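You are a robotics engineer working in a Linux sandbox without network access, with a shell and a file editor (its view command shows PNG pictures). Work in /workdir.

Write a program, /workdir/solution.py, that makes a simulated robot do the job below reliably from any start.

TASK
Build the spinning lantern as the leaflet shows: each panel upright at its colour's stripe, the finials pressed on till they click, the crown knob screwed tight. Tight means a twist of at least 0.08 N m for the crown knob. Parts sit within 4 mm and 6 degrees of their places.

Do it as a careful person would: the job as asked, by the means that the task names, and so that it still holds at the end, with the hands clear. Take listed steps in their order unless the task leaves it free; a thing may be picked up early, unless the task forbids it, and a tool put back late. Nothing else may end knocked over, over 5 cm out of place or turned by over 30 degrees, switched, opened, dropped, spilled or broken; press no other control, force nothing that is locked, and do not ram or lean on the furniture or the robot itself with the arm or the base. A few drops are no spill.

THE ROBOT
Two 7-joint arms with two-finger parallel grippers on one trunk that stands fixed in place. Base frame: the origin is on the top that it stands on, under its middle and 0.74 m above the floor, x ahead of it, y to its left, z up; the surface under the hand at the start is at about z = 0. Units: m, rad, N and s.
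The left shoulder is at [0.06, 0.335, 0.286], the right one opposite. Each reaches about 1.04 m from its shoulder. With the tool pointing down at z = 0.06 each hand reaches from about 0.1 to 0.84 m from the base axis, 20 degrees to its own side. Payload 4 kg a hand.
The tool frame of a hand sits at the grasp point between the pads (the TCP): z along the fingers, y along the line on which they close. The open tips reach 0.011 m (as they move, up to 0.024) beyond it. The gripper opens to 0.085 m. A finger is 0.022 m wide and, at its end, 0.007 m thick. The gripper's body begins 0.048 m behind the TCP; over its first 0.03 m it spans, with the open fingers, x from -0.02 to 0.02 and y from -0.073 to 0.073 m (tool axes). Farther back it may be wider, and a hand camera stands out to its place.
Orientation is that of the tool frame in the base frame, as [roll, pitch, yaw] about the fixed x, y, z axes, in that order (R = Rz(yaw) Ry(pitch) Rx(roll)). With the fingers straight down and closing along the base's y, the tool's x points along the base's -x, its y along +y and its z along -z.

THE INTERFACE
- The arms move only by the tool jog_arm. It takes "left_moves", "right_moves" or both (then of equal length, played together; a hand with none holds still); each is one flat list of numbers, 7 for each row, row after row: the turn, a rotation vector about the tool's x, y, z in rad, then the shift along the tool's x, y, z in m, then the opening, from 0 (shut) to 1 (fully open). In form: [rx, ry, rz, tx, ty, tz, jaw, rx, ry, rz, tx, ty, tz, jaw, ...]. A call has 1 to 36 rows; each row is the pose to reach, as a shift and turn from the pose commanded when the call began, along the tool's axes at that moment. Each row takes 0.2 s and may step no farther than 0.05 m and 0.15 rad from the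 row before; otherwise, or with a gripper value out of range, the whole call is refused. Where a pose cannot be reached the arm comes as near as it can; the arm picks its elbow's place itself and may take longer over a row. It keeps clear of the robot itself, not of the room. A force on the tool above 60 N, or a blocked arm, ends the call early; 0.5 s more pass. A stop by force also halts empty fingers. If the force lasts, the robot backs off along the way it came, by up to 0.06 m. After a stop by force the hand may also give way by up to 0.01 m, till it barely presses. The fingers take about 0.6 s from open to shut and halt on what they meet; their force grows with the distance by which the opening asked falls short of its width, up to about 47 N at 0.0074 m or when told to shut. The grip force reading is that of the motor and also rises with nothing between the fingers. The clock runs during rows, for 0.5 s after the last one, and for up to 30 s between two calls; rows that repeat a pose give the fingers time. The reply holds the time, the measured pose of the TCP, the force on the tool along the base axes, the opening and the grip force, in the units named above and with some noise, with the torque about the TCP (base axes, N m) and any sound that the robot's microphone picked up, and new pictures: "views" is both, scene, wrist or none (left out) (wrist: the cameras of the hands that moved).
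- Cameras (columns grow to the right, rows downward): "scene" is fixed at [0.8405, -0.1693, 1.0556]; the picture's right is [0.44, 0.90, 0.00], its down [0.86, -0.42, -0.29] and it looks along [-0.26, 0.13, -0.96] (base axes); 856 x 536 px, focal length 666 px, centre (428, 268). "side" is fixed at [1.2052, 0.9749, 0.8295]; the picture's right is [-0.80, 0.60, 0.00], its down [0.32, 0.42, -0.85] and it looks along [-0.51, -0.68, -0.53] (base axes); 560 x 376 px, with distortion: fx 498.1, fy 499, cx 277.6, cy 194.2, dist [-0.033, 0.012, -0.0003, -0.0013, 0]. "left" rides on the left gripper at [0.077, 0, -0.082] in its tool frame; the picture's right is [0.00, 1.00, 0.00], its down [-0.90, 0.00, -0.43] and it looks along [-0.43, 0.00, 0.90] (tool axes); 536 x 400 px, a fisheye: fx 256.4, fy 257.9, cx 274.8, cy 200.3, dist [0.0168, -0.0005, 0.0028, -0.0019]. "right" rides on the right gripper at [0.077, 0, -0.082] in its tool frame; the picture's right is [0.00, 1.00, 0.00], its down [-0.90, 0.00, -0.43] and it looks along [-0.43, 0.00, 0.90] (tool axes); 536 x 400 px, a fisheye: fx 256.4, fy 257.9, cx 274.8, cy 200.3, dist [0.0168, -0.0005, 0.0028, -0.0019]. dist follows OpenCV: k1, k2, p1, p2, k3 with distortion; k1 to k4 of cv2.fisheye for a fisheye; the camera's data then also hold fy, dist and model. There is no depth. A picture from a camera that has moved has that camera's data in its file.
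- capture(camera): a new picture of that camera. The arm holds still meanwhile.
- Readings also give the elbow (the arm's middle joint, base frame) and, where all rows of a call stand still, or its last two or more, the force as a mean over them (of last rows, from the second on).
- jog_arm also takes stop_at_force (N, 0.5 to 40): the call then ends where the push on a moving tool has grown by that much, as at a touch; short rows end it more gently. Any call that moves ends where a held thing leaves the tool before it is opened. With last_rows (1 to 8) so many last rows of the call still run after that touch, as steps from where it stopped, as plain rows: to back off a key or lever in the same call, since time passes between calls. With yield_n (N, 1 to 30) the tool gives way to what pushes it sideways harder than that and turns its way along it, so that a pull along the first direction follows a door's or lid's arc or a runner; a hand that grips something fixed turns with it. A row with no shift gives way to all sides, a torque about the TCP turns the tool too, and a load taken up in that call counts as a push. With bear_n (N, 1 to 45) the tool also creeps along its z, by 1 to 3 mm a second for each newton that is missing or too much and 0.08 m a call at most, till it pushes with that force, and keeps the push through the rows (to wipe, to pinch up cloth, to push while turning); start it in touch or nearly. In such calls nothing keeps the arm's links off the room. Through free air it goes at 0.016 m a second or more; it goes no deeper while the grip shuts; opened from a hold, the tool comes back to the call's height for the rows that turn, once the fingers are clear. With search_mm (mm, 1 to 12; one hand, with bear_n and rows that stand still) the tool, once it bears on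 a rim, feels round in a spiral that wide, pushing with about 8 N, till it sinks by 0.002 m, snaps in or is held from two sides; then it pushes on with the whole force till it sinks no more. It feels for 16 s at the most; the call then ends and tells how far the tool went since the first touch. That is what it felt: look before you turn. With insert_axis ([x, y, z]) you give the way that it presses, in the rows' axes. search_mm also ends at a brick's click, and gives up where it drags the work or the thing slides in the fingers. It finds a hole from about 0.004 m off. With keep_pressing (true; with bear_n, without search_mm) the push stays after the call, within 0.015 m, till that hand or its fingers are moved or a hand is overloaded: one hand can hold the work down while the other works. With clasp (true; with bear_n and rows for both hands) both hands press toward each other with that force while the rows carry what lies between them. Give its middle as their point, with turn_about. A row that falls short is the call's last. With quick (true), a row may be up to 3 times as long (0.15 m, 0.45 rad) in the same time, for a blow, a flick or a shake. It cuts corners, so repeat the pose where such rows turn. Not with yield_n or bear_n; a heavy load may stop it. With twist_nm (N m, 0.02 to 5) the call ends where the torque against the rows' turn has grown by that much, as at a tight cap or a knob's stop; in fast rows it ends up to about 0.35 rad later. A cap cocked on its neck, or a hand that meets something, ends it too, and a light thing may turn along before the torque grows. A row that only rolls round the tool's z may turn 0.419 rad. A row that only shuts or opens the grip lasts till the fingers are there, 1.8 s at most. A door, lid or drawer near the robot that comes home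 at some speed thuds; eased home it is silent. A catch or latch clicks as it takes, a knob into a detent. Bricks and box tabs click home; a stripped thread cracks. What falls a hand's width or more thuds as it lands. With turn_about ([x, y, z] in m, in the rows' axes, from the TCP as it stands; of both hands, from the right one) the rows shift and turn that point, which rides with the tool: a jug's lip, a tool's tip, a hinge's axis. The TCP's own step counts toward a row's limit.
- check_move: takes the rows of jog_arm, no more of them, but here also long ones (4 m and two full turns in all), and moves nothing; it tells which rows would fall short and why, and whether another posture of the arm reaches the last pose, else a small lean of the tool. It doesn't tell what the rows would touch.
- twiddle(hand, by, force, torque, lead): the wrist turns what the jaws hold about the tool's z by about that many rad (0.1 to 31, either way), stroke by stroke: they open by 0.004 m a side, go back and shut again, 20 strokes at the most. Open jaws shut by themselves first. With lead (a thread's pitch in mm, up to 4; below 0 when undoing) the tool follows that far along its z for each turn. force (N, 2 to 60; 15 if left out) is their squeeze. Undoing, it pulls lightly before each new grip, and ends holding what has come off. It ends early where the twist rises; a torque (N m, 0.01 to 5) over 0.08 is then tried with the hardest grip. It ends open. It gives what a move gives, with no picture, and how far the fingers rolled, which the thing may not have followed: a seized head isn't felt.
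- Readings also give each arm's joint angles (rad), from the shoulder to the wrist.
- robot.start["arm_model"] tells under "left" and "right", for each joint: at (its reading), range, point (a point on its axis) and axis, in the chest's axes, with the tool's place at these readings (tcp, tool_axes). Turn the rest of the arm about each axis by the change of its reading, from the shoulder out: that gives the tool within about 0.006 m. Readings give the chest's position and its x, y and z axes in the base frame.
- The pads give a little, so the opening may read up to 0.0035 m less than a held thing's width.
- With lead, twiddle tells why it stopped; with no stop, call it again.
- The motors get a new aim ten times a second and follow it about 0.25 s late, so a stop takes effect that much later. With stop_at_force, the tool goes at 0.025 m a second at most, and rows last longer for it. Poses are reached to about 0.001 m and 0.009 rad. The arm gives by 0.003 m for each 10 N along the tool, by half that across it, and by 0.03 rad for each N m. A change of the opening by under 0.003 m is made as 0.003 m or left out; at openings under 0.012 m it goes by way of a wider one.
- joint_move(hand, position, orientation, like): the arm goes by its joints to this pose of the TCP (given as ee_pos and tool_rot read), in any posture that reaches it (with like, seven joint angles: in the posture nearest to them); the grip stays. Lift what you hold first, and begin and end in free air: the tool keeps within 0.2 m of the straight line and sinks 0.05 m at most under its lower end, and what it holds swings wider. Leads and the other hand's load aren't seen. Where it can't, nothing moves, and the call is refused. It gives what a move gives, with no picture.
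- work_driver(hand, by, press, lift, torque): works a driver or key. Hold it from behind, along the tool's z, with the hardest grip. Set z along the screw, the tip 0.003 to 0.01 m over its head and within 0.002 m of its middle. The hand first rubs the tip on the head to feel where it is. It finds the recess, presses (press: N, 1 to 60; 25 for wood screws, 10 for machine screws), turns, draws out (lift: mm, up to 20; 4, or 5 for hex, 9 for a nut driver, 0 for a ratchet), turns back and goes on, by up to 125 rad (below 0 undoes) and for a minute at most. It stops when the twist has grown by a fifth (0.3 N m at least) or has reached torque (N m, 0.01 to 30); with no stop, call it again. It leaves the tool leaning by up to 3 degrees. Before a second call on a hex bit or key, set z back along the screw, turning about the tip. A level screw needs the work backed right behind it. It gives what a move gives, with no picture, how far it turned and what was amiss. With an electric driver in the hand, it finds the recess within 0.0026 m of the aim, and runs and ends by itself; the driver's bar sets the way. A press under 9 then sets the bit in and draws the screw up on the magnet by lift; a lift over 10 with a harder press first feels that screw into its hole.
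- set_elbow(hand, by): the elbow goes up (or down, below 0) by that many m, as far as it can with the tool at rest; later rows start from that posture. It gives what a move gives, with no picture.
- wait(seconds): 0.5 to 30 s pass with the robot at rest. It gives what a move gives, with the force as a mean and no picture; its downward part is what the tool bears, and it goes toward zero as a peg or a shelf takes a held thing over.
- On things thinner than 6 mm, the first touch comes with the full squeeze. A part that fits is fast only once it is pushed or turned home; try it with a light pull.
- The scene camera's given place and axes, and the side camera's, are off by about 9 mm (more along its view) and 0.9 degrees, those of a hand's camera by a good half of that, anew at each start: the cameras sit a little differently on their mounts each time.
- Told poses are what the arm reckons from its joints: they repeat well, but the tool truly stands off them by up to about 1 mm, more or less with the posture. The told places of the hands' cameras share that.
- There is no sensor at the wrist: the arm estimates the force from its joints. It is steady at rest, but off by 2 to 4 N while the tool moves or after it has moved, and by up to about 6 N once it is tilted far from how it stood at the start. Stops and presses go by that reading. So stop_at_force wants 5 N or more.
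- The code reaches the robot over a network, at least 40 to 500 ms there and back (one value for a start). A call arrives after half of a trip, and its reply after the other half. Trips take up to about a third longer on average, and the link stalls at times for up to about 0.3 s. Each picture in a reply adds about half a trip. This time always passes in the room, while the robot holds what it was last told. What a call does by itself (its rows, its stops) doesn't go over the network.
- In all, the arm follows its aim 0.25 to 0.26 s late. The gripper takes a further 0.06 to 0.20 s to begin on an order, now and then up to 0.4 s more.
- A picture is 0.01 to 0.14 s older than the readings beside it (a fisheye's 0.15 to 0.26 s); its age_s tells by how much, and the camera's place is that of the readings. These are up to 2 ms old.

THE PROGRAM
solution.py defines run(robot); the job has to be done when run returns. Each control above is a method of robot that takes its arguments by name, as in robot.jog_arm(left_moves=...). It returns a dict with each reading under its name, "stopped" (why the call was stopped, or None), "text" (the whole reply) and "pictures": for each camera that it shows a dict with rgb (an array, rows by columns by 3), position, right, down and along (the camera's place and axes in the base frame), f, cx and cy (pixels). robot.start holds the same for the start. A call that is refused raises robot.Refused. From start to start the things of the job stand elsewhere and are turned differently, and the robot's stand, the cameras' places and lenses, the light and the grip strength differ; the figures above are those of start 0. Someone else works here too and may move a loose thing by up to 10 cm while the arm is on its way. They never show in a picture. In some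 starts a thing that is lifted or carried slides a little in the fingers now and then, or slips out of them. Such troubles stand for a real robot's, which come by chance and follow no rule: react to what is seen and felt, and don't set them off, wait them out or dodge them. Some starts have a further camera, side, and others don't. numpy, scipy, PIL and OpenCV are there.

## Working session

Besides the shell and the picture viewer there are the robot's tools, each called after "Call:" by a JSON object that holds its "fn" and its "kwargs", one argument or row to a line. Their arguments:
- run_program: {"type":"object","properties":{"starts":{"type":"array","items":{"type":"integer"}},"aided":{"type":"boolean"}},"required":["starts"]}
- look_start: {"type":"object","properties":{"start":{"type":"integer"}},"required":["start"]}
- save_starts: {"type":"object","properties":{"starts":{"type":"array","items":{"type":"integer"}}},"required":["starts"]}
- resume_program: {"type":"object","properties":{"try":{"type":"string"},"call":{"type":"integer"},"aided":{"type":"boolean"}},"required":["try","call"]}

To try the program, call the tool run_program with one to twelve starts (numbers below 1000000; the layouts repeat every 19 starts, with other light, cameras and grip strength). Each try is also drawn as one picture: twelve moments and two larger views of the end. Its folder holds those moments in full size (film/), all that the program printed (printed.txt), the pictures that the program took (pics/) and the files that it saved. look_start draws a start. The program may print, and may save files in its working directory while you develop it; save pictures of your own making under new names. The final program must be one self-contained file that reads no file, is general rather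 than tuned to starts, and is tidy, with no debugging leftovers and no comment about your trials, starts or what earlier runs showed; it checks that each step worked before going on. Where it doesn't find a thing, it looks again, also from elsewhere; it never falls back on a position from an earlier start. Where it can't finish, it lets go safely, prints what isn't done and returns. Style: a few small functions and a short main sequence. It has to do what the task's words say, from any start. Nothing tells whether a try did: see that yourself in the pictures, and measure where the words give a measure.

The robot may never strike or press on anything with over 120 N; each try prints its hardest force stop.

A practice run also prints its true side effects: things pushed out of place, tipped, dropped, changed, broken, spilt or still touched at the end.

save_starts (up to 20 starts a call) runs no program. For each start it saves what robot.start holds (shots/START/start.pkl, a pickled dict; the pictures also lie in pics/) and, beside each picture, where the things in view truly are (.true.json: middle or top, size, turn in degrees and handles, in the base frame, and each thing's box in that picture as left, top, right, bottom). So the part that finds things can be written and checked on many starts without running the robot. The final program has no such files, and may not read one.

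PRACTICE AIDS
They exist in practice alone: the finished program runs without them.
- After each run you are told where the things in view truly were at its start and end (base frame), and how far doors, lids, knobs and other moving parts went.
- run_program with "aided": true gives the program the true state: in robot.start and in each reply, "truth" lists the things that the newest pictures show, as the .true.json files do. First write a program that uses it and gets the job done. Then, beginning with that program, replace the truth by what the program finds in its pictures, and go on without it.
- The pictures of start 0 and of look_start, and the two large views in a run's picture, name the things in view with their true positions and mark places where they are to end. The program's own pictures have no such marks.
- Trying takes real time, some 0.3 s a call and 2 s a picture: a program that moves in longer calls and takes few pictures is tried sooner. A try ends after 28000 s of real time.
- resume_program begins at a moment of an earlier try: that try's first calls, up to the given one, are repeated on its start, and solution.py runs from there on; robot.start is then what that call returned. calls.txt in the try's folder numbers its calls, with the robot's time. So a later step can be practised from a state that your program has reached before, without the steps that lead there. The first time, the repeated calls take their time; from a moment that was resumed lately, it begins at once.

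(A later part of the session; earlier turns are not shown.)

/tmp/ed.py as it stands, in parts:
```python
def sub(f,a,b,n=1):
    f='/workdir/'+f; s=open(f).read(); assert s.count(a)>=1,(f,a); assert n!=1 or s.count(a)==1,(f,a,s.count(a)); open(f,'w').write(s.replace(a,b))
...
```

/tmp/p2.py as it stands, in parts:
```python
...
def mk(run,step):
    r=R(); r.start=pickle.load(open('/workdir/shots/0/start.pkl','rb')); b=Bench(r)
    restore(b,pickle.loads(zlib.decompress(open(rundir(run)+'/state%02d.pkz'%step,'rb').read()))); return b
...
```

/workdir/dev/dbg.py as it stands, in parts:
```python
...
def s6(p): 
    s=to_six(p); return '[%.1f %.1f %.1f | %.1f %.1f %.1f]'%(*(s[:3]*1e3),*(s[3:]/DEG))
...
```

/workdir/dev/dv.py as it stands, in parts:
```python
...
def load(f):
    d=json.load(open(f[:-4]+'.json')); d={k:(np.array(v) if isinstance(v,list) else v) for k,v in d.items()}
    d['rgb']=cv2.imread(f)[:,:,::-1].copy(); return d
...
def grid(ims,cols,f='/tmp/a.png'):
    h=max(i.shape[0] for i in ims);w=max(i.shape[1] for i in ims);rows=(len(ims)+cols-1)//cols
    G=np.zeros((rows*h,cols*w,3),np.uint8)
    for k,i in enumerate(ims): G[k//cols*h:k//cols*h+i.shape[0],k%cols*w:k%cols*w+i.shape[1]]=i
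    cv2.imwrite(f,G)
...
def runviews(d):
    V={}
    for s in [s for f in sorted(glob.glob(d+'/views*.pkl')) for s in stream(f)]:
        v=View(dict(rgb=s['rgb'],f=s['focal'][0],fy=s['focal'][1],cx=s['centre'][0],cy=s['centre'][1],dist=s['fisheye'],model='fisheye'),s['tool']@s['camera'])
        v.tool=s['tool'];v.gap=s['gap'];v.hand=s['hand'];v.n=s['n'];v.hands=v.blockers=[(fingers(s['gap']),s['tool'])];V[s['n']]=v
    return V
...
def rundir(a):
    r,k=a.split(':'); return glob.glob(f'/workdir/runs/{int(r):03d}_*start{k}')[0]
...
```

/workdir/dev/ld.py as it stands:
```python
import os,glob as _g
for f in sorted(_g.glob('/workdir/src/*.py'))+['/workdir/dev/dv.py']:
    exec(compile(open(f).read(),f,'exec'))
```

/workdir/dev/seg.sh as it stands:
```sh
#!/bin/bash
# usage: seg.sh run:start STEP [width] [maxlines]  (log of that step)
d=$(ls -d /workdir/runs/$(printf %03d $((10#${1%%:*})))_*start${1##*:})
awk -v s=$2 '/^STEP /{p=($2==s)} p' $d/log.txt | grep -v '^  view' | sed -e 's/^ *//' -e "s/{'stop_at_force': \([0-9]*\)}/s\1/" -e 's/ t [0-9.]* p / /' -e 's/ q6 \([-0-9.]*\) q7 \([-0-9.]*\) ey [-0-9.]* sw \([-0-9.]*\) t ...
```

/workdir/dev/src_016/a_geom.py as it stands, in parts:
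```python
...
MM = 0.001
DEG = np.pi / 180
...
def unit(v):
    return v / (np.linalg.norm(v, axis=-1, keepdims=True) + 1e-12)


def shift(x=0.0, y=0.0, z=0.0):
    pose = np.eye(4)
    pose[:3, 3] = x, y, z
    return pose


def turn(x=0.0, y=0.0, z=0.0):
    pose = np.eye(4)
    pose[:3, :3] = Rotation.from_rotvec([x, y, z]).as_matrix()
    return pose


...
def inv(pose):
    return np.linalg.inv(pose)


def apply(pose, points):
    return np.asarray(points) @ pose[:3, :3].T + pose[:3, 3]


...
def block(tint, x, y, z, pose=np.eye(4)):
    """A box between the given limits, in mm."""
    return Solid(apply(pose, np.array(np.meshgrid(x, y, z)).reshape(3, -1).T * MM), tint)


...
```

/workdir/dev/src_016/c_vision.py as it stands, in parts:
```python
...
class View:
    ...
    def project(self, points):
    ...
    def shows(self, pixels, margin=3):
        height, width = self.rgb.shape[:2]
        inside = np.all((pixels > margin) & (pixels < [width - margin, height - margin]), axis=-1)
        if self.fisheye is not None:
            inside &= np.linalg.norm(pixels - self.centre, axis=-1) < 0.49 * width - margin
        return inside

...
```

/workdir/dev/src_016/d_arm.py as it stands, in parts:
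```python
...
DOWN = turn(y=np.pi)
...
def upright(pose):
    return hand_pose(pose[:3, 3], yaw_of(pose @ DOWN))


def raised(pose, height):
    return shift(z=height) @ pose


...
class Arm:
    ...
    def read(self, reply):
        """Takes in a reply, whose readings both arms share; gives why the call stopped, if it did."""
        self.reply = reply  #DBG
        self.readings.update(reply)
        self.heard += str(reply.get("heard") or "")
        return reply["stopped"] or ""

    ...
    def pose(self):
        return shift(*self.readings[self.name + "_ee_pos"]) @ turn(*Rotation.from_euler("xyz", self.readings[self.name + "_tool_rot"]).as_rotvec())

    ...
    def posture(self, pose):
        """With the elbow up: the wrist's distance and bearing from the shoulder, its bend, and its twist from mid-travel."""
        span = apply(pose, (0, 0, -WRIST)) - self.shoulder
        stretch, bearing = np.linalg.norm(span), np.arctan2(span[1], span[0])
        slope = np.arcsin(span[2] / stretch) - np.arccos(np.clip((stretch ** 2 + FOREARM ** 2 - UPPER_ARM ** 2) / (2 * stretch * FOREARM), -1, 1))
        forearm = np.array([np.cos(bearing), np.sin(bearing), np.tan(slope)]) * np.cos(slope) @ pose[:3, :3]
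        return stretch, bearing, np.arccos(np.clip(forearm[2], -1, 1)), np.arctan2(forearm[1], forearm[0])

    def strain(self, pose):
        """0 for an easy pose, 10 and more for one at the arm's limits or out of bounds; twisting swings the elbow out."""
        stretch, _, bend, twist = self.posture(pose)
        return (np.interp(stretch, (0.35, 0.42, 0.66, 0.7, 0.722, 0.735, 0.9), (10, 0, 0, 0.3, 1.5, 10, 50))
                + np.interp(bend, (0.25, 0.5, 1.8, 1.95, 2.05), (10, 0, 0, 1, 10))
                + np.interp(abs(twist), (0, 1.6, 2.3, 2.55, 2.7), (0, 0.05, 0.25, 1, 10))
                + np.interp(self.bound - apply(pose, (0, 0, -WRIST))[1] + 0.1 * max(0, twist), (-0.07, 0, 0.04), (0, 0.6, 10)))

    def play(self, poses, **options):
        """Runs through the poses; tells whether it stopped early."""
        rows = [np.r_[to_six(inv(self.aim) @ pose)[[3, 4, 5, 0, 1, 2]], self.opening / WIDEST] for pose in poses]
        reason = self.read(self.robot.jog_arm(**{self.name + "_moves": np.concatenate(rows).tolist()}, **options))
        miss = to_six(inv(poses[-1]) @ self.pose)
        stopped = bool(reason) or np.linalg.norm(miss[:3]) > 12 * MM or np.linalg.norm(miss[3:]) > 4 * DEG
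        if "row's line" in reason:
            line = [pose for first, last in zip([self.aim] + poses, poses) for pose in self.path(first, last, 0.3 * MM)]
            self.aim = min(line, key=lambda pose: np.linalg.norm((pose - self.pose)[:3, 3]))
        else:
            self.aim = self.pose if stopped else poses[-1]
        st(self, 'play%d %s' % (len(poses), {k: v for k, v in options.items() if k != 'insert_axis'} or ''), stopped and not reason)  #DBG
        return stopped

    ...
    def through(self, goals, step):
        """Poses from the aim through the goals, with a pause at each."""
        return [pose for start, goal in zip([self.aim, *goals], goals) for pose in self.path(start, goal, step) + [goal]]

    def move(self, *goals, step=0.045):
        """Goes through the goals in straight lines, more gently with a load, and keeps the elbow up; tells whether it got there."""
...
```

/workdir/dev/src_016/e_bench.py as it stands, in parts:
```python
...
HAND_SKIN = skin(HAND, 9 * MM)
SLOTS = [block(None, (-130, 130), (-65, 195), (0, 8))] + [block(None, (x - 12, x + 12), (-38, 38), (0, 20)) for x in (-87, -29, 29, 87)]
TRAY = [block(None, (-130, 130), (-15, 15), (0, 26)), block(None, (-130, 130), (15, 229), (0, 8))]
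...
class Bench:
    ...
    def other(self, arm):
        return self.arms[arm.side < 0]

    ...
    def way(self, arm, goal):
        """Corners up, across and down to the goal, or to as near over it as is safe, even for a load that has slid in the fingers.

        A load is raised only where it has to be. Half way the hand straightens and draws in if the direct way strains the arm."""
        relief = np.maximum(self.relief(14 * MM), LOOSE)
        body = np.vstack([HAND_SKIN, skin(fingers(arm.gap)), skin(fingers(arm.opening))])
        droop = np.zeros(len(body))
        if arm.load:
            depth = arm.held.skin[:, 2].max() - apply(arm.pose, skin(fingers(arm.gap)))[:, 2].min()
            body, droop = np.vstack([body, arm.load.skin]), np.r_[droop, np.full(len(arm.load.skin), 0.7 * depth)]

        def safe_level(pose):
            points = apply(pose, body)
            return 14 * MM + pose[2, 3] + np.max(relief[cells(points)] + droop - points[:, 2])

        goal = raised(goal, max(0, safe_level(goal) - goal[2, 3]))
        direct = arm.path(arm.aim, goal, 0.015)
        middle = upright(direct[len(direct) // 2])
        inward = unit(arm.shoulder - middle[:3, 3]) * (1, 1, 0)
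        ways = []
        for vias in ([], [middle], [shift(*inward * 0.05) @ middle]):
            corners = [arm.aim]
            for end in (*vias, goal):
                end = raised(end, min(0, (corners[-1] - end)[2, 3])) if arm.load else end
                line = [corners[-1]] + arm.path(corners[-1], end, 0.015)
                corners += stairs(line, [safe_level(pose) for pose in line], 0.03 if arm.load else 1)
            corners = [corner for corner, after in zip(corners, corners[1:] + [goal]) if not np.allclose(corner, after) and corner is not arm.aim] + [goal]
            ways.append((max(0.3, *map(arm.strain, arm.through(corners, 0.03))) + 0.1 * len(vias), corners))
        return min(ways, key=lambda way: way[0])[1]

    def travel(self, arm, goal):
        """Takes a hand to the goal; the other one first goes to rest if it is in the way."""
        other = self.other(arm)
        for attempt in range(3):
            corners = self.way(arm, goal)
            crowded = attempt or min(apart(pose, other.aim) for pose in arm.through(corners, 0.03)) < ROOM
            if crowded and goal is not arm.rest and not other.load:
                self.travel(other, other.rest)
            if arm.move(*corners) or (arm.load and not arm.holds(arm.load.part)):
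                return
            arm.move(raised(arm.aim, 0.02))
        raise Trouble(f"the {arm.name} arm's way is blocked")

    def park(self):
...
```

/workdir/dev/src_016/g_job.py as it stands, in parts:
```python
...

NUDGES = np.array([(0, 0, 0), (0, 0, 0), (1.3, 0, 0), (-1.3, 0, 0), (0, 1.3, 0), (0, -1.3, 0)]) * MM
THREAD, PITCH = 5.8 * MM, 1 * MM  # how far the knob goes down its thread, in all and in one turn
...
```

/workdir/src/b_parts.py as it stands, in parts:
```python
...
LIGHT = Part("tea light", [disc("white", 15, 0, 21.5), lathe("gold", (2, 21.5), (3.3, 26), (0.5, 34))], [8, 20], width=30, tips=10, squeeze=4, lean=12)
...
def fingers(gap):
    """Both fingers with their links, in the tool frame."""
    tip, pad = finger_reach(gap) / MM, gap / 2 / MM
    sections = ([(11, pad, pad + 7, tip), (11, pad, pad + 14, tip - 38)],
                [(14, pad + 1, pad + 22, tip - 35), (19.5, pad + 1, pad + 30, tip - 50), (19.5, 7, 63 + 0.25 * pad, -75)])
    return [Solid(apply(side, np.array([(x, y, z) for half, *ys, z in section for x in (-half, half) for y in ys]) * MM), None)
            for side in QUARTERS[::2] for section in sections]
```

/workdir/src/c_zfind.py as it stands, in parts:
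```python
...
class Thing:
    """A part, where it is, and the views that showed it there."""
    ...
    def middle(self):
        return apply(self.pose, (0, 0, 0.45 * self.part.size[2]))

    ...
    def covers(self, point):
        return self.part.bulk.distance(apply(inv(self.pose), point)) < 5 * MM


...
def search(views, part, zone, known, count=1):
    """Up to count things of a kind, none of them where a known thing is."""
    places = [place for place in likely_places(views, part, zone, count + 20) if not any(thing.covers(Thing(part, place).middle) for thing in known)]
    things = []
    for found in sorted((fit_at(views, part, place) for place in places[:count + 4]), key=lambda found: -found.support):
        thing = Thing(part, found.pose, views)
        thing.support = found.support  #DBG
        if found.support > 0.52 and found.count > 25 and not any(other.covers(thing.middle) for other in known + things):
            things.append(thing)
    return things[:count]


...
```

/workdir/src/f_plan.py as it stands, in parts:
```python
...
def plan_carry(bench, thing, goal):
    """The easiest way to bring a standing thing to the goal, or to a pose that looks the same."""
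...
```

```bash
cd /workdir; cat /tmp/p2.py /tmp/ed.py /tmp/x1.py /tmp/short.py; cat dev/mock.py; grep -h "put back" runs/01[246]_*/log.txt | wc -l; grep -n "PICK\|STEP" runs/016_start51/log.txt | tail -3; tail -12 runs/016_start51/log.txt | cut -c1-260; python3 - <<'E'
import pickle,numpy as np
np.set_printoptions(precision=3,suppress=True)
d=pickle.load(open('/tmp/fallen.pkl','rb'))
for k,v in (d.items() if isinstance(d,dict) else enumerate(d)): print(k,v)
E
```

```text
exec(open('/workdir/dev/ld.py').read()); exec(open('/workdir/dev/dbg.py').read()); log=print
class R: pass
def mk(run,step):
    r=R(); r.start=pickle.load(open('/workdir/shots/0/start.pkl','rb')); b=Bench(r)
    restore(b,pickle.loads(zlib.decompress(open(rundir(run)+'/state%02d.pkz'%step,'rb').read()))); return b
if __name__=='__main__':
  for run in ['14:%d'%k for k in (19,21,26,29,31,33,34,35,37,44)]+['12:%d'%k for k in (20,24,25,27,28,30,32)]:
    o=[];t0=time.time()
    for step in (9,10,11,12):
        try: b=mk(run,step)
        except FileNotFoundError: continue
        seat=b.seats[step]; t=[t for t in b.loose if t.part is seat.part][0]; p=plan_carry(b,t,b.plinth.pose@seat.pose)
        o.append('%s c%.2f d%.0f l%.0f'%(p.arm.name[0],p.cost,105-1e3*apply(p.grip,skin(fingers(.003)))[:,2].min(),tilt_of(p.grip@DOWN)/DEG))
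    print(run,' | '.join(o),'%.1fs'%(time.time()-t0))
def sub(f,a,b,n=1):
    f='/workdir/'+f; s=open(f).read(); assert s.count(a)>=1,(f,a); assert n!=1 or s.count(a)==1,(f,a,s.count(a)); open(f,'w').write(s.replace(a,b))
def between(f,a,b,new):
    f='/workdir/'+f; s=open(f).read(); i=s.index(a); j=s.index(b,i+1) if b else len(s); open(f,'w').write(s[:i]+new+s[j:])
for p in PANELS.values(): p.tips=0.066
_rate=Rating.__call__
def Rate(self,arm,pose,grip): return _rate(self,arm,pose,raised(grip,0.02))
Rating.__call__=Rate
ASIDE=[0]
_gs=grip_sets
def grip_sets(part):
    yaws=np.array([90,270])*DEG
    yield 0,yaws,[grip_pose(part,yaw,0,ASIDE[0]) for yaw in yaws]
def vane(bench,label):
    t=[t for t in bench.built if t.part is VANE][0]
    vs=[a.snap() for a in bench.arms]
    for v,a in zip(vs,bench.arms):
        o=bench.other(a); v.hands.append((HAND+fingers(o.gap),o.pose)); v.behind(bench.near(t))
        f=fit([v],VANE.solids,t.pose,(3,3,.3,1,1,1)); note_fit(label,v,VANE,t.pose,f)
_lg=let_go
def let_go(arm):
    b=B[0]; vane(b,'closed'); arm.read(b.robot.wait(seconds=0.5)); st(arm,'wait')
    load,arm.load=arm.load,None; arm.grip(0.014); arm.read(b.robot.wait(seconds=0.5)); st(arm,'wait'); vane(b,'open'); arm.load=load
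    _lg(arm); vane(b,'after')
B=[]
def build(bench):
    B.append(bench)
    for a,i in ((0.025,9),(0,10)):
        ASIDE[0]=a; mount(bench,bench.seats[i])
_mount=mount
def mount(bench,seat):
    if bench.seats.index(seat)>=LAST: raise Trouble('short run')
    _mount(bench,seat)
LAST=2
# kinematic mock for catching Python errors and timing the planners: mock.py rundir step [nsteps]
import os,sys,pickle,time
os.makedirs('/tmp/mock',exist_ok=True); os.system('rm -f /tmp/mock/*')
exec(open('/workdir/dev/ld.py').read())
d=rundir(sys.argv[1]); step=int(sys.argv[2]); n=int(sys.argv[3]) if len(sys.argv)>3 else 99
os.chdir('/tmp/mock'); exec(open('/workdir/dev/dbg.py').read())
class Mock:
    class Refused(Exception): pass
    def __init__(s):
        s.start=pickle.load(open('/workdir/shots/0/start.pkl','rb')); s.r={k:v for k,v in s.start.items()}; s.r['stopped']=None; s.r['text']=''; s.t=0
    def arm(s,h): return next(a for a in B.arms if a.name==h)
    def put(s,h,p):
        s.r[h+'_ee_pos']=p[:3,3].copy(); s.r[h+'_tool_rot']=Rotation.from_matrix(p[:3,:3]).as_euler('xyz')
    def jog_arm(s,**k):
        h='left' if 'left_moves' in k else 'right'; rows=np.array(k[h+'_moves']).reshape(-1,7); a=s.arm(h)
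        assert len(rows)<=36
        P=[np.eye(4)]+[from_six(r[[3,4,5,0,1,2]]) for r in rows]
        for p,q in zip(P,P[1:]):
            e=to_six(inv(p)@q); assert np.linalg.norm(e[:3])<=.0501 and np.linalg.norm(e[3:])<=.1501,e
        p=a.aim@P[-1]; s.r['stopped']=None; s.r['heard']=None
        if 'stop_at_force' in k and a.load: p=raised(p,.007); s.r['stopped']='touch'
        if k.get('stop_at_force',0)>10: s.r['heard']='snap'; p=a.aim; s.r['stopped']='touch'
        s.put(h,p); s.r['time']+=.2*len(rows)+.7
        w=W[0]; op=rows[-1,6]*WIDEST
        s.r[h+'_finger_gap']=max(op,w); s.r[h+'_gripper_force']=30 if op<w else 0
        return dict(s.r)
    def capture(s,camera): return dict(pictures=s.r['pictures'],stopped=None,text='')
    def twiddle(s,hand,**k):
        s.put(hand,raised(s.arm(hand).aim,-.0057)); return dict(s.r,stopped='torque',**{'fingers rolled':30})
    def set_elbow(s,**k): return dict(s.r,stopped=None)
W=[0]
R=Mock(); B=Bench(Counted(R)); st0=pickle.loads(zlib.decompress(open(d+'/state%02d.pkz'%step,'rb').read()))
for a in st0['arms']: a['bound']=a.get('bound',-0.5)
restore(B,st0)
for a in B.arms: R.put(a.name,a.aim); a.readings.update(R.r)
_fit=fit
def fit(views,solids,start,*a,**k):
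    f=_fit(views,solids,start,*a,**k); return Fit(start,.9,200)
_pick=pick
def pick(b,part,goal):
    W[0]=part.width; return _pick(b,part,goal)
_pw=plan_watch
def plan_watch(w,hands,t):
    p=_pw(w,hands,t); print('   watch',w.name,(p[:3,3]*1e3).round(),'strain %.2f room %.0f along %.2f'%(w.strain(p),1e3*min(apart(p,h) for h in hands),abs(unit(p[:2,3]-t[:2])@hands[-1][:2,1])),'wrist y %.2f'%apply(p,(0,0,-WRIST))[1]); return p
def keep(H,v): v.n=0
def note_fit(*a): pass
for seat in [s for s in B.seats if s.thing is None][:n]:
    t0=time.process_time(); t1=R.r['time']; mount(B,seat); print(seat.part.name,'cpu %.1f sim %.0f'%(time.process_time()-t0,R.r['time']-t1))
B.park()
2
89:PICK tea light right cost 2.91 grip [-3.8 -3.8 36.0 | -157.2 -65.1 -27.7] at [699.6 -276.9 6.1 | -2.9 23.9 -15.9] goal [540.2 118.1 18.0 | 0.0 -0.0 15.0]
112:STEP 1 tea light call 80 cpu 39 wall 368
113:PICK tea light right cost 4.08 grip [-5.5 -5.5 36.0 | -58.0 140.0 15.5] at [699.6 -209.4 6.1 | 2.4 23.8 12.9] goal [594.4 103.7 18.0 | 0.0 0.0 -60.0]
    r #96 play2  t 185.6 p [ 0.7174 -0.2175  0.162 ] err [1.7 1.3 1.2 | 0.3 -0.2 0.2] gap 0.0291 12.3 F [ 0.   0.7 -3.1] q6 2.0 q7 -2.2 ey -0.33 sw -0.47 tw -2.2  
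    r #97 ELBOW -0.47 -> -0.42 t 186.4 p [ 0.7176 -0.217   0.1627] err [1.0 1.6 0.7 | 0.4 -0.1 0.1] gap 0.0291 12.7 F [-0.1  1.1 -2.2] q6 1.9 q7 -2.2 ey -0.33 sw -0.42 tw -2.2  
    l #98 play4  t 187.9 p [0.3405 0.3601 0.3597] err [0.5 -0.1 0.3 | 0.0 0.0 0.1] gap 0.0853 0.1 F [ 0.3 -0.1 -0.1] q6 1.5 q7 0.1 ey 0.34 sw 0.01 tw -0.1  
    r #99 play15  t 189.1 p [ 0.7175 -0.217   0.1626] err [-0.0 0.0 0.0 | -0.0 0.0 -0.0] gap 0.0291 12.6 F [-0.1  1.1 -2.3] q6 2.0 q7 -2.2 ey -0.33 sw -0.59 tw -2.2  
      TEXT right hand out of reach, approached as far as the arm can: row 3 (row 3: joint 4 at its end (1 is at the shoulder); short by 0.007 m and 0.122 rad) | right joints allow a turn about the tool's z of: [0.873, -5.236] [-0.14, 0.04, 0.01]
    r #100 play2  t 193.8 p [ 0.7151 -0.218   0.181 ] err [2.4 1.0 1.6 | 0.2 -0.4 -0.0] gap 0.0291 12.5 F [ 0.4  2.  -1.9] q6 2.0 q7 -2.2 ey -0.33 sw -0.92 tw -2.2  
    r #101 ELBOW -0.92 -> -0.91 t 194.6 p [ 0.715  -0.2171  0.1815] err [1.6 1.7 1.5 | 0.4 -0.3 0.0] gap 0.0291 12.7 F [ 0.9  2.6 -2.6] q6 2.0 q7 -2.2 ey -0.33 sw -0.91 tw -2.2  
    r #102 play18  t 199.0 p [ 0.5321 -0.2875  0.1904] err [0.6 -0.7 -2.5 | -0.5 -0.2 -0.2] gap 0.0291 12.3 F [0.2 2.4 0.6] q6 1.4 q7 -1.2 ey -0.33 sw -0.08 tw -1.1  
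    r #103 play18  t 203.2 p [ 0.3429 -0.3606  0.2958] err [2.9 0.6 -4.3 | 0.1 -0.3 0.1] gap 0.0291 12.7 F [-0.6  0.7 -2. ] q6 1.2 q7 0.1 ey -0.33 sw 0.01 tw 0.1  
    r #104 play4  t 204.6 p [ 0.3439 -0.361   0.3646] err [3.9 1.0 -4.6 | 0.1 -0.4 0.1] gap 0.0291 12.2 F [-1.7  2.6 -2.2] q6 1.5 q7 0.1 ey -0.33 sw 0.02 tw 0.1  
    l #105 play4  t 206.0 p [0.3405 0.3601 0.3597] err [0.5 -0.1 0.3 | 0.0 0.0 0.1] gap 0.0853 0.0 F [ 0.2 -0.3  0.1] q6 1.5 q7 0.1 ey 0.34 sw 0.01 tw -0.1  
END wall 462
12:22 [[-0.292  0.943  0.159  0.471]
 [-0.83  -0.332  0.448 -0.114]
 [ 0.475 -0.001  0.88  -0.001]
 [ 0.     0.     0.     1.   ]]
12:44 [[ 0.009 -0.975 -0.222  0.52 ]
 [ 0.191 -0.216  0.957 -0.085]
 [-0.981 -0.051  0.185  0.01 ]
 [ 0.     0.     0.     1.   ]]
14:23 [[ 0.272  0.94  -0.206  0.489]
 [-0.757  0.341  0.557 -0.114]
 [ 0.594  0.004  0.805  0.001]
 [ 0.     0.     0.     1.   ]]
14:36 [[-0.007  0.002  1.     0.424]
 [-0.002  1.    -0.002 -0.323]
 [-1.    -0.002 -0.007  0.03 ]
 [ 0.     0.     0.     1.   ]]
16:46 [[-0.015 -0.978 -0.207  0.508]
 [ 0.165 -0.206  0.964 -0.057]
 [-0.986 -0.02   0.165  0.009]
 [ 0.     0.     0.     1.   ]]
```

```bash
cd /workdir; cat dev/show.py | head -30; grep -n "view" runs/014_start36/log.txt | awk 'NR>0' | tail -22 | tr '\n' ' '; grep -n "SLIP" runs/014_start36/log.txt
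```

```text
# usage: show.py size cols run:start:view[:label] ...   (label 'raw' = whole picture)
exec(open('/workdir/dev/ld.py').read())
size,cols=int(sys.argv[1]),int(sys.argv[2]); ims=[]; C={}
for a in sys.argv[3:]:
    r,k,n,*lab=a.split(':'); d=rundir(r+':'+k)
    if d not in C: C[d]=runviews(d),(stream(d+'/fits.pkl') if os.path.exists(d+'/fits.pkl') else [])
    V,F=C[d]; v=V[int(n)]
    if lab==['raw']:
        im=cv2.resize(v.rgb.astype(np.uint8)[:,:,::-1],(size,size*400//536),interpolation=cv2.INTER_AREA); cv2.putText(im,a,(3,14),0,.45,(255,0,255),1); ims.append(im); continue
    for f in F:
        if f['n']==int(n) and (not lab or f['label']==lab[0]):
            v.blockers=blk(f); ims.append(overlay(v,[(PARTS[f['part']].solids,f['pose'])],size=size,pad=25,label=f"{k}:{n} {f['label']} {f['part']} {f['support']:.2f}"))
grid(ims,cols)
373:  view 60 right 381:  view 61 right 393:  view 62 right 398:  view 63 right 400:  view 64 right 402:  view 65 right 404:  view 66 right 406:  view 67 right 408:  view 68 right 410:  view 69 right 412:  view 70 left 414:  view 71 left 416:  view 72 left 418:  view 73 left 420:  view 74 right 422:  view 75 right 424:  view 76 right 426:  view 77 right 428:  view 78 left 430:  view 79 left 432:  view 80 left 434:  view 81 left 
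```

```bash
cd /workdir; python3 dev/show.py 536 2 14:36:63:raw 14:36:64:raw 14:36:66:raw 14:36:67:raw; cat dev/ld.py | head -70
```

```text
import os,glob as _g
for f in sorted(_g.glob('/workdir/src/*.py'))+['/workdir/dev/dv.py']:
    exec(compile(open(f).read(),f,'exec'))
```

View /tmp/a.png

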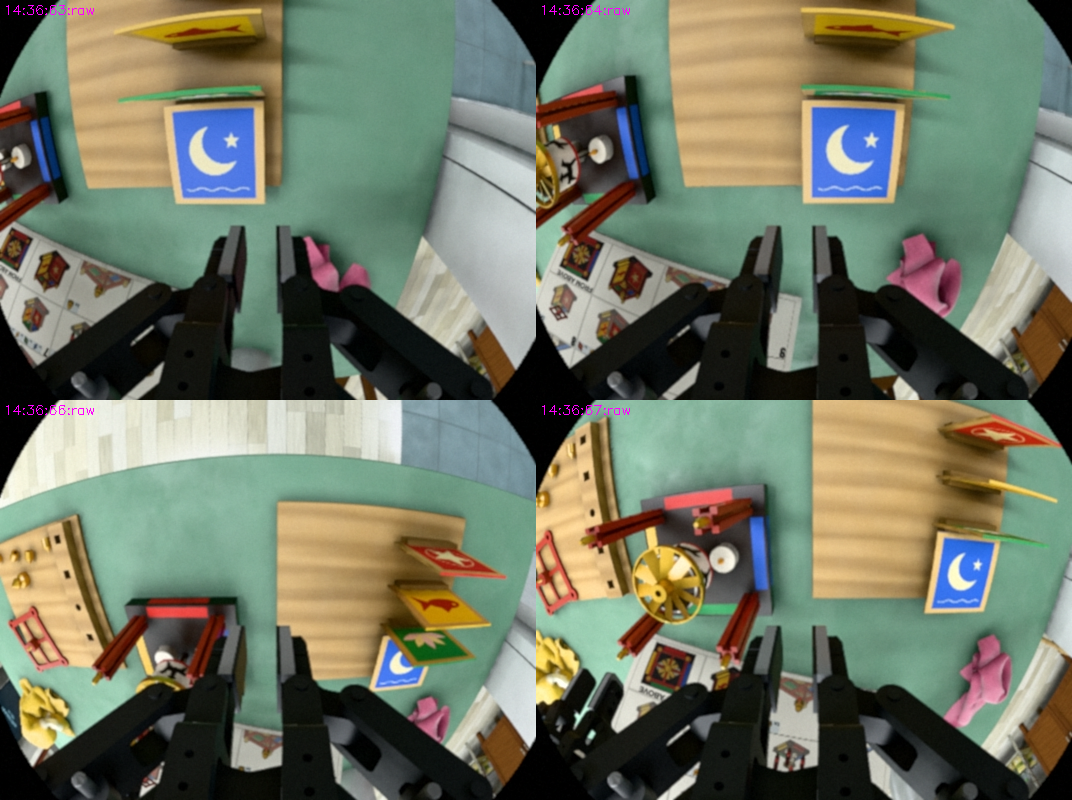

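```bash
cd /workdir; cat dev/crop.py; cat dev/dv.py | head -80; cat runs/014_start36/printed.txt | tail -5; ls runs/014_start36 | head -40
```

```text
# crop.py size cols x,y,z halfwidth_mm run:start:view ...
exec(open('/workdir/dev/ld.py').read())
size,cols=int(sys.argv[1]),int(sys.argv[2]); p=A(*map(float,sys.argv[3].split(','))); hw=float(sys.argv[4])*1e-3; ims=[];C={}
for a in sys.argv[5:]:
    r,k,n=a.split(':'); d=rundir(r+':'+k)
    if d not in C: C[d]=runviews(d)
    v=C[d][int(n)]; c=v.project(p); h=hw/np.linalg.norm(p-v.pose[:3,3])*v.focal[0]; sc=size/2/h
    im=cv2.warpAffine(v.rgb.astype(np.uint8)[:,:,::-1],np.array([[sc,0,size/2-sc*c[0]],[0,sc,size/2-sc*c[1]]]),(size,size),flags=cv2.INTER_CUBIC)
    cv2.putText(im,a,(3,14),0,.45,(0,0,0),3);cv2.putText(im,a,(3,14),0,.45,(255,255,255),1); ims.append(im)
grid(ims,cols)
# offline helpers; exec'd after the src parts
import json,glob,pickle,sys
def load(f):
    d=json.load(open(f[:-4]+'.json')); d={k:(np.array(v) if isinstance(v,list) else v) for k,v in d.items()}
    d['rgb']=cv2.imread(f)[:,:,::-1].copy(); return d
def overlay(view,items,size=420,pad=12,label='',box=None,edges=False):
    outs=[outline(view,s,p) for s,p in items]
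    allp=np.vstack([o[2] for o in outs]+([view.project(p[:3,3])[None] for s,p in items] if not sum(len(o[2]) for o in outs) else []))
    lo,hi=(allp.min(0)-pad,allp.max(0)+pad) if box is None else (np.array(box[:2]),np.array(box[2:]))
    c=(lo+hi)/2; sc=size/max(hi-lo)
    M=np.array([[sc,0,size/2-sc*c[0]],[0,sc,size/2-sc*c[1]]])
    im=cv2.warpAffine(view.rgb.astype(np.uint8)[:,:,::-1],M,(size,size),flags=cv2.INTER_CUBIC)
    for o in outs:
        if not len(o[2]): continue
        off,w=find_edges(view,o[1],o[2],o[3],2)
        for p,e,ww in zip(o[2],off,w):
            q=(p*sc+M[:,2]); cv2.circle(im,(int(q[0]*16),int(q[1]*16)),16,(255,255,0) if ww>.4 and abs(e)<1 else (255,0,255),-1,cv2.LINE_AA,4)
    cv2.putText(im,label,(3,14),0,0.45,(0,0,0),3);cv2.putText(im,label,(3,14),0,0.45,(255,255,255),1)
    return im
def grid(ims,cols,f='/tmp/a.png'):
    h=max(i.shape[0] for i in ims);w=max(i.shape[1] for i in ims);rows=(len(ims)+cols-1)//cols
    G=np.zeros((rows*h,cols*w,3),np.uint8)
    for k,i in enumerate(ims): G[k//cols*h:k//cols*h+i.shape[0],k%cols*w:k%cols*w+i.shape[1]]=i
    cv2.imwrite(f,G)
def plane(view,o,ex,ey,w,h,res,g=0.005):
    u=np.arange(-w,w,res); v=np.arange(h,-h,-res)
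    P=o+u[None,:,None]*ex+v[:,None,None]*ey
    im=view.colours(view.project(P)).astype(np.uint8)[:,:,::-1].copy()
    for k in range(-int(w/g),int(w/g)+1):
        for j in range(-int(h/g),int(h/g)+1):
            x,y=int(round((k*g+w)/res)),int(round((h-j*g)/res))
            cv2.circle(im,(x,y),1 if (k%2 or j%2) else 2,(255,255,0) if k and j else (255,0,255),-1)
    return im
def s6(p): 
    s=to_six(p); return '[%.1f %.1f %.1f | %.2f %.2f %.2f]'%(*(s[:3]*1e3),*(s[3:]/DEG))
def A(*a): return np.array(a,float)
np.set_printoptions(precision=3,suppress=True,linewidth=200)
def told(p):
    return shift(*p['position'])@turn(*Rotation.from_matrix(np.array([p['right'],p['down'],p['along']]).T).as_rotvec())
CORR0={'left':from_six(np.r_[A(.243,-.7,1.26)*1e-3,A(.397,.127,.043)*DEG]),'right':from_six(np.r_[A(-1.543,5.927,11.44)*1e-3,A(-.36,-.318,.443)*DEG])}
def V0(f):
    p=load('/workdir/runs/'+f+'.png'); return View(p,told(p)@CORR0[f.split('_')[-1]])
def VS(s): return View(s['pic'],s['pose']@MOUNT@CORR0[s['hand']])
def tune(fn,par,groups,free=None,its=(4,3,2,2),prior=1.5):
    """groups: [views,pose,slack]"""
    from scipy.spatial import cKDTree
    names=free or list(par); p0=np.array([par[k] for k in names],float); p=p0.copy()
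    mk=lambda p: fn(**{**par,**dict(zip(names,p))})
    xs=[np.zeros(6) for g in groups]
    for g in groups:
        g[0]=[v for v in g[0] if len(outline(v,mk(p),g[1])[0])>30]
        g.append(fit(g[0],mk(p),g[1],g[2]).pose); g[2]=np.asarray(g[2])*np.repeat([MM,DEG],3)
    for g,x in zip(groups,xs): x[:]=to_six(inv(g[1])@g[3])/g[2]
    for reach in its:
        M=mk(p);E=[]
        for gi,g in enumerate(groups):
            for v in g[0]:
                pts,ti,px,n=outline(v,M,g[1]@from_six(xs[gi]*g[2])); off,w=find_edges(v,ti,px,n,reach); E.append((gi,v,px+off[:,None]*n,w,px,n))
        def res(z):
            M=mk(z[:len(p)]);o=[]
            for gi,v,goal,w,px0,n0 in E:
                g=groups[gi]; pts,ti,px,n=outline(v,M,g[1]@from_six(z[len(p)+6*gi:len(p)+6*gi+6]*g[2]))
                d,j=cKDTree(np.c_[px,n*3]).query(np.c_[px0,n0*3]); o.append(np.sum((px[j]-goal)*n[j],1)*(d<2.5))
            return np.concatenate(o)
        z=np.r_[p,np.concatenate(xs)]; w=np.concatenate([e[3] for e in E]); r=res(z)
        hs=np.r_[np.full(len(p),.15),np.concatenate([np.minimum(1,np.array([2e-4]*3+[3e-3]*3)/g[2]) for g in groups])]
        J=np.array([(res(z+h*a)-res(z-h*a))/2/h for h,a in zip(hs,np.eye(len(z)))]).T
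        W=np.r_[np.full(len(p),1/prior**2),np.ones(6*len(groups))]; z0=np.r_[p0,np.zeros(6*len(groups))];st=np.zeros(len(z))
        for sc in(reach,1.5,1,.7,.7):
            t=w/(1+((r+J@st)/sc)**2)**2
            st=-np.linalg.solve(J.T*t@J+np.diag(W),J.T@(t*r)+W*(z-z0))
        z+=st;p=z[:len(p)];xs=list(z[len(p):].reshape(-1,6))
    print(fn.__name__,{k:round(float(v),2) for k,v in zip(names,p)})
    ims=[]
    for g,x in zip(groups,xs):
        g[3]=g[1]@from_six(x*g[2]); print('   ',s6(g[3]),round(fit(g[0],mk(p),g[3],g[2]/np.repeat([MM,DEG],3),reaches=(2,)).support,2))
        ims+=[overlay(v,[(mk(p),g[3])],size=290) for v in g[0]]
    return ims
def dataset(k):
    d=glob.glob(f'/workdir/runs/00[56]_start{k}')[0]
Not done: no blue panel was found
calls.txt
film
film.png
fits.pkl
log.txt
pics
printed.txt
solution.py
state00.pkz
state01.pkz
state02.pkz
state03.pkz
state04.pkz
state05.pkz
state06.pkz
state07.pkz
state08.pkz
state09.pkz
views0.pkl
views1.pkl
```

```bash
cd /workdir; cat > /tmp/s1.py <<'E'
exec(open('/tmp/p2.py').read().split("if __name__")[0])
run='16:50'; b=mk(run,14); V=runviews(rundir(run)); print(s6(b.board), len(V))
# views that show the slot row best, after the panels have gone
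st=pickle.loads(zlib.decompress(open(rundir(run)+'/state13.pkz','rb').read())); st9=pickle.loads(zlib.decompress(open(rundir(run)+'/state11.pkz','rb').read()))
c=apply(b.board,(-.058,0,.02)); L=[]
for n,v in V.items():
    if n>st9['nv'] and v.shows(v.project(c),30): L.append((np.linalg.norm(v.pose[:3,3]-c),n,(v.pose[:3,3]-c).round(3)))
L.sort(); print(L[:8]); ims=[]
M=[block('x',(x-5,x+5),(-40,40),(8,32)) for x in (-87,-29)]
for _,n,_ in L[:4]:
    v=V[n]; h=.08/np.linalg.norm(c-v.pose[:3,3])*v.focal[0]; sc=520/2/h; p=v.project(c); A_=np.array([[sc,0,260-sc*p[0]],[0,sc,260-sc*p[1]]])
    im=cv2.warpAffine(v.rgb.astype(np.uint8)[:,:,::-1],A_,(520,520),flags=cv2.INTER_CUBIC)
    for s in M:
        for q in v.project(apply(b.board,s.points)): cv2.circle(im,tuple((q*sc+A_[:,2]).round().astype(int)),2,(255,0,255),-1)
    for q in v.project(apply(b.board,SLOTS[0].points)): cv2.circle(im,tuple((q*sc+A_[:,2]).round().astype(int)),2,(255,255,0),-1)
    ims.append(im)
grid(ims,2)
E
python3 /tmp/s1.py
```

```text
[564.8 -274.8 0.0 | 0.0 0.0 -0.1] 124
[(np.float64(0.2472999599934337), 70, array([0.079, 0.09 , 0.216])), (np.float64(0.27152572428473554), 75, array([0.137, 0.09 , 0.216])), (np.float64(0.33456482429647566), 84, array([0.09 , 0.109, 0.303])), (np.float64(0.33469553918977213), 82, array([0.09 , 0.11 , 0.303])), (np.float64(0.41315039127496545), 87, array([0.166, 0.252, 0.282])), (np.float64(0.6218570588544076), 77, array([-0.083,  0.505,  0.353])), (np.float64(0.6218792772879164), 79, array([-0.083,  0.505,  0.353])), (np.float64(0.6662614828998898), 100, array([0.2  , 0.625, 0.112]))]
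```

View /tmp/a.png

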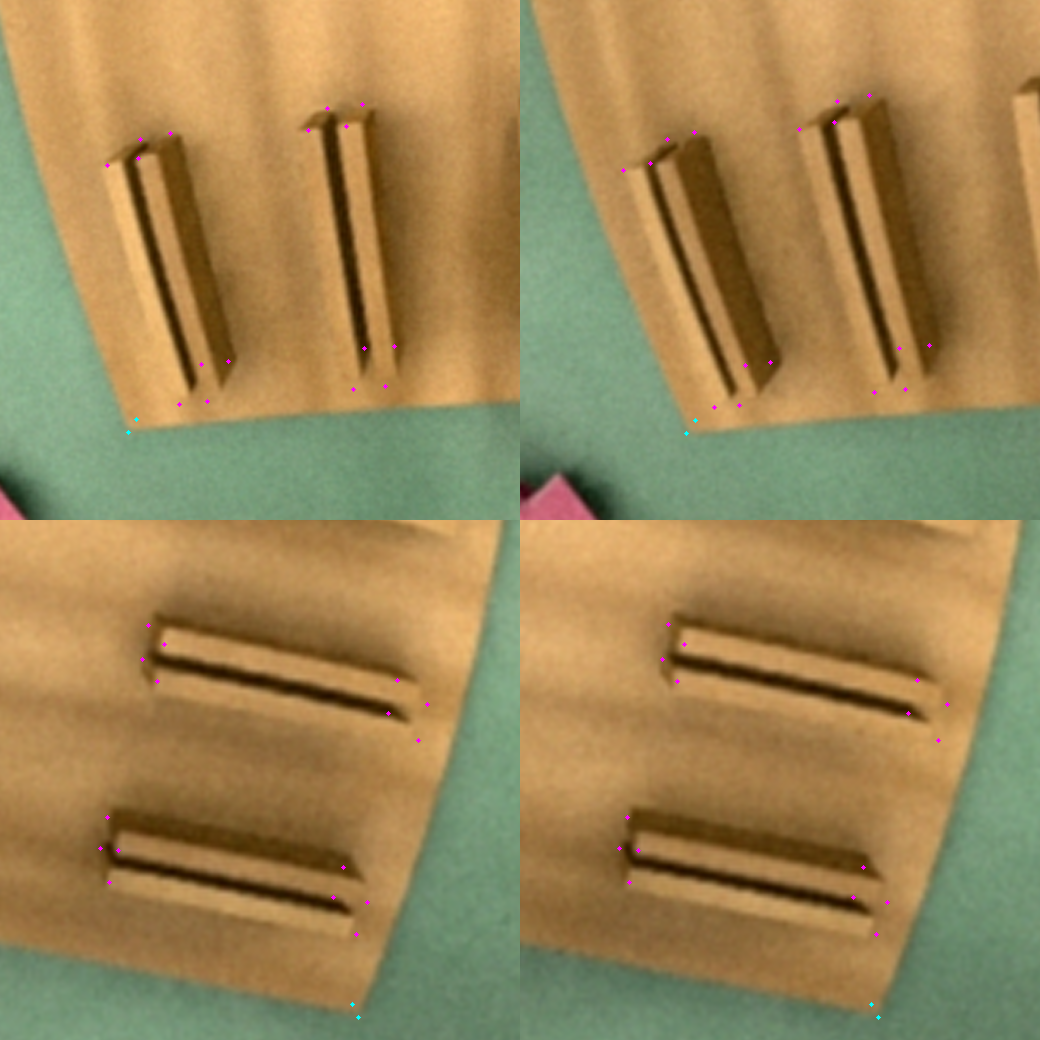

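```bash
cd /workdir; cp -r src dev/src_016b; cat > /tmp/e1.py <<'E'
exec(open('/tmp/ed.py').read())
sub('src/e_bench.py',"[block(None, (x - 12, x + 12), (-38, 38), (0, 20)) for x","[block(None, (x - 8, x + 8), (-38, 38), (0, 30)) for x")
sub('src/b_parts.py',"[(11, pad, pad + 7, tip), (11, pad, pad + 14, tip - 38)]","[(11, pad, pad + 7, tip), (11, pad, pad + 12, tip - 9), (11, pad, pad + 13, tip - 38)]")
sub('src/e_bench.py','''        middle = upright(direct[len(direct) // 2])
        inward = unit(arm.shoulder - middle[:3, 3]) * (1, 1, 0)
        ways = []
        for vias in ([], [middle], [shift(*inward * 0.05) @ middle]):
''','''        first, middle, last = (upright(pose) for pose in (arm.aim, direct[len(direct) // 2], goal))
        detours = [[middle], [first], [last], [first, last]]
        ways = []
        for vias in [[]] + detours + [[arm.drawn_in(via, 0.05) for via in vias] for vias in detours]:
''')
sub('src/e_bench.py','''Half way the hand straightens and draws in if the direct way strains the arm.''','''The hand straightens and draws in on the way if the direct one strains the arm.''')
sub('src/e_bench.py','''            ways.append((max(0.3, *map(arm.strain, arm.through(corners, 0.03))) + 0.1 * len(vias), corners))
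''','''            ways.append((max(0.3, *map(arm.strain, arm.through(corners, 0.03))) + 0.1 * len(vias), corners))
            if ways[-1][0] < 0.45:
                break
''')
sub('src/e_bench.py','''            arm.move(raised(arm.aim, 0.02))
''','''            arm.move(raised(arm.aim, 0.02))
            arm.move(arm.drawn_in(arm.aim, 0.03 * (arm.strain(arm.aim) > 1)))
''')
sub('src/d_arm.py','''    def play(self, poses, **options):''','''    def drawn_in(self, pose, distance):
        return shift(*unit((self.shoulder - pose[:3, 3])[:2]) * distance) @ pose

    def play(self, poses, **options):''')
sub('src/g_job.py',"NUDGES = np.array([(0, 0, 0), (0, 0, 0), (1.3, 0, 0), (-1.3, 0, 0), (0, 1.3, 0), (0, -1.3, 0)]) * MM",
"NUDGES = [np.zeros(3)] * 2 + [apply(turn(z=(start + way) * DEG), (radius * MM, 0, 0)) for radius, start in ((1.2, 0), (2.1, 30)) for way in (0, 180, 60, 240, 120, 300)]")
sub('src/c_zfind.py',"not any(other.covers(thing.middle) for other in known + things)","not any(other.covers(point) for other in known + things for point in [thing.middle] + [thing.pose[:3, 3]] * part.racked)")
E
python3 /tmp/e1.py; cat > /tmp/p4.py <<'E'
exec(open('/tmp/p2.py').read().split("if __name__")[0])
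b=mk('16:51',1); seat=b.seats[1]; t=[t for t in b.loose if t.part is LIGHT][0]; p=plan_carry(b,t,b.plinth.pose@seat.pose); a=p.arm
print(p.cost,s6(p.grip),s6(t.pose))
def setp(a,pose):
    a.aim=pose; a.readings[a.name+'_ee_pos']=pose[:3,3]; a.readings[a.name+'_tool_rot']=Rotation.from_matrix(pose[:3,:3]).as_euler('xyz')
setp(a,raised(t.pose@p.grip,.05)); a.load=Thing(LIGHT,inv(p.grip)); b.loose.remove(t); a.readings['right_finger_gap']=.029; a.opening=.026
t0=time.time(); C=b.way(a,raised(p.goal@p.grip,.028)); print(time.time()-t0)
for c in C: print(s6(c@DOWN),np.round(a.posture(c),2),a.strain(c))
print(max(map(a.strain,a.through(C,.01))))
E
python3 /tmp/p4.py; dev/seg.sh 16:51 1 200 14
```

```text
4.082364402914045 [-5.5 -5.5 36.0 | -58.0 140.0 15.5] [699.6 -209.4 6.1 | 2.4 23.8 12.9]
0.17404937744140625
[710.4 -215.9 110.4 | 26.0 -5.4 51.9] [ 0.69 -0.02  1.46 -2.13] 0.5398867882779644
[698.1 -218.1 110.4 | 19.5 -4.0 52.3] [ 0.67  0.03  1.36 -2.16] 0.31908396833377833
[698.1 -218.1 189.4 | 19.5 -4.0 52.3] [ 0.69  0.03  1.54 -2.22] 0.4726743199499467
[661.2 -224.9 189.4 | 0.0 -0.0 52.8] [ 0.65  0.18  1.33 -2.4 ] 0.5547439739334057
[661.2 -224.9 189.6 | 0.0 -0.0 52.8] [ 0.65  0.18  1.33 -2.4 ] 0.5547439739334057
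[548.5 73.7 189.6 | -0.0 -0.0 -15.0] [0.67 0.7  1.41 2.18] 0.30472968651019317
[586.8 105.8 110.9 | -3.9 -29.8 -14.6] [0.62 0.91 0.92 1.63] 0.058063628321377785
[586.8 105.8 95.7 | -3.9 -29.8 -14.6] [0.62 0.91 0.9  1.61] 0.051588872522889545
0.5547439739334057
STEP 1 tea light call 80 cpu 39 wall 368
PICK tea light right cost 4.08 grip [-5.5 -5.5 36.0 | -58.0 140.0 15.5] at [699.6 -209.4 6.1 | 2.4 23.8 12.9] goal [594.4 103.7 18.0 | 0.0 0.0 -60.0]
r #81 play11  [ 0.5673 -0.0048  0.0996] gap 0.0416 0.0 F [-0.9  1.2  0.6] q 0.9 -0.6 0.11  
r #82 play14  [ 0.6218 -0.1212  0.1454] gap 0.0416 0.0 F [0.2 3.5 0.4] q 1.4 -1.3 0.28  
r #83 ELBOW 0.28 -> 0.07 [ 0.622  -0.1215  0.1456] gap 0.0416 0.1 F [-0.3  2.   0.7] q 1.4 -1.4 0.07  
r #84 play11  [ 0.7106 -0.2161  0.1457] gap 0.0416 0.1 F [-0.8  2.9  0. ] q 1.6 -2.1 0.09  
r #85 play3  [ 0.7098 -0.216   0.0945] gap 0.0416 0.1 F [-0.1  1.9  1.5] q 1.5 -2.1 0.09  
fit sight tea light v22 sup 0.86/85 d [-0.6 -0.2 0.2 | -3.2 4.4 -2.1] at [699.2 -209.7 6.5 | -1.7 27.8 11.6]
fit both tea light v22 sup 0.84/190 d [-0.7 -0.1 0.3 | -1.5 4.1 -5.4] at [699.1 -209.7 6.6 | -0.7 27.8 8.0]
r #87 play2  [ 0.7268 -0.2244  0.0854] gap 0.0416 0.0 F [-1.1  0.9  0.2] q 1.7 -2.2 0.09  
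r #88 play10 s8 [ 0.7126 -0.2145  0.0418] gap 0.0416 0.0 F [1.1 0.  0.6] q 1.5 -2.1 0.11  
r #89 play1  [ 0.7125 -0.2145  0.0415] gap 0.0291 12.6 F [ 1.2 -0.1  0.7] q 1.5 -2.1 0.11  
r #90 play8  [ 0.7263 -0.2247  0.0862] gap 0.0291 12.6 F [-0.8  2.9 -1.1] q 1.7 -2.2 0.09  
r #91 play12  [ 0.7211 -0.2169  0.1236] gap 0.0291 12.7 F [-0.1  0.6 -1.2] q 1.9 -2.2 -0.30  
```

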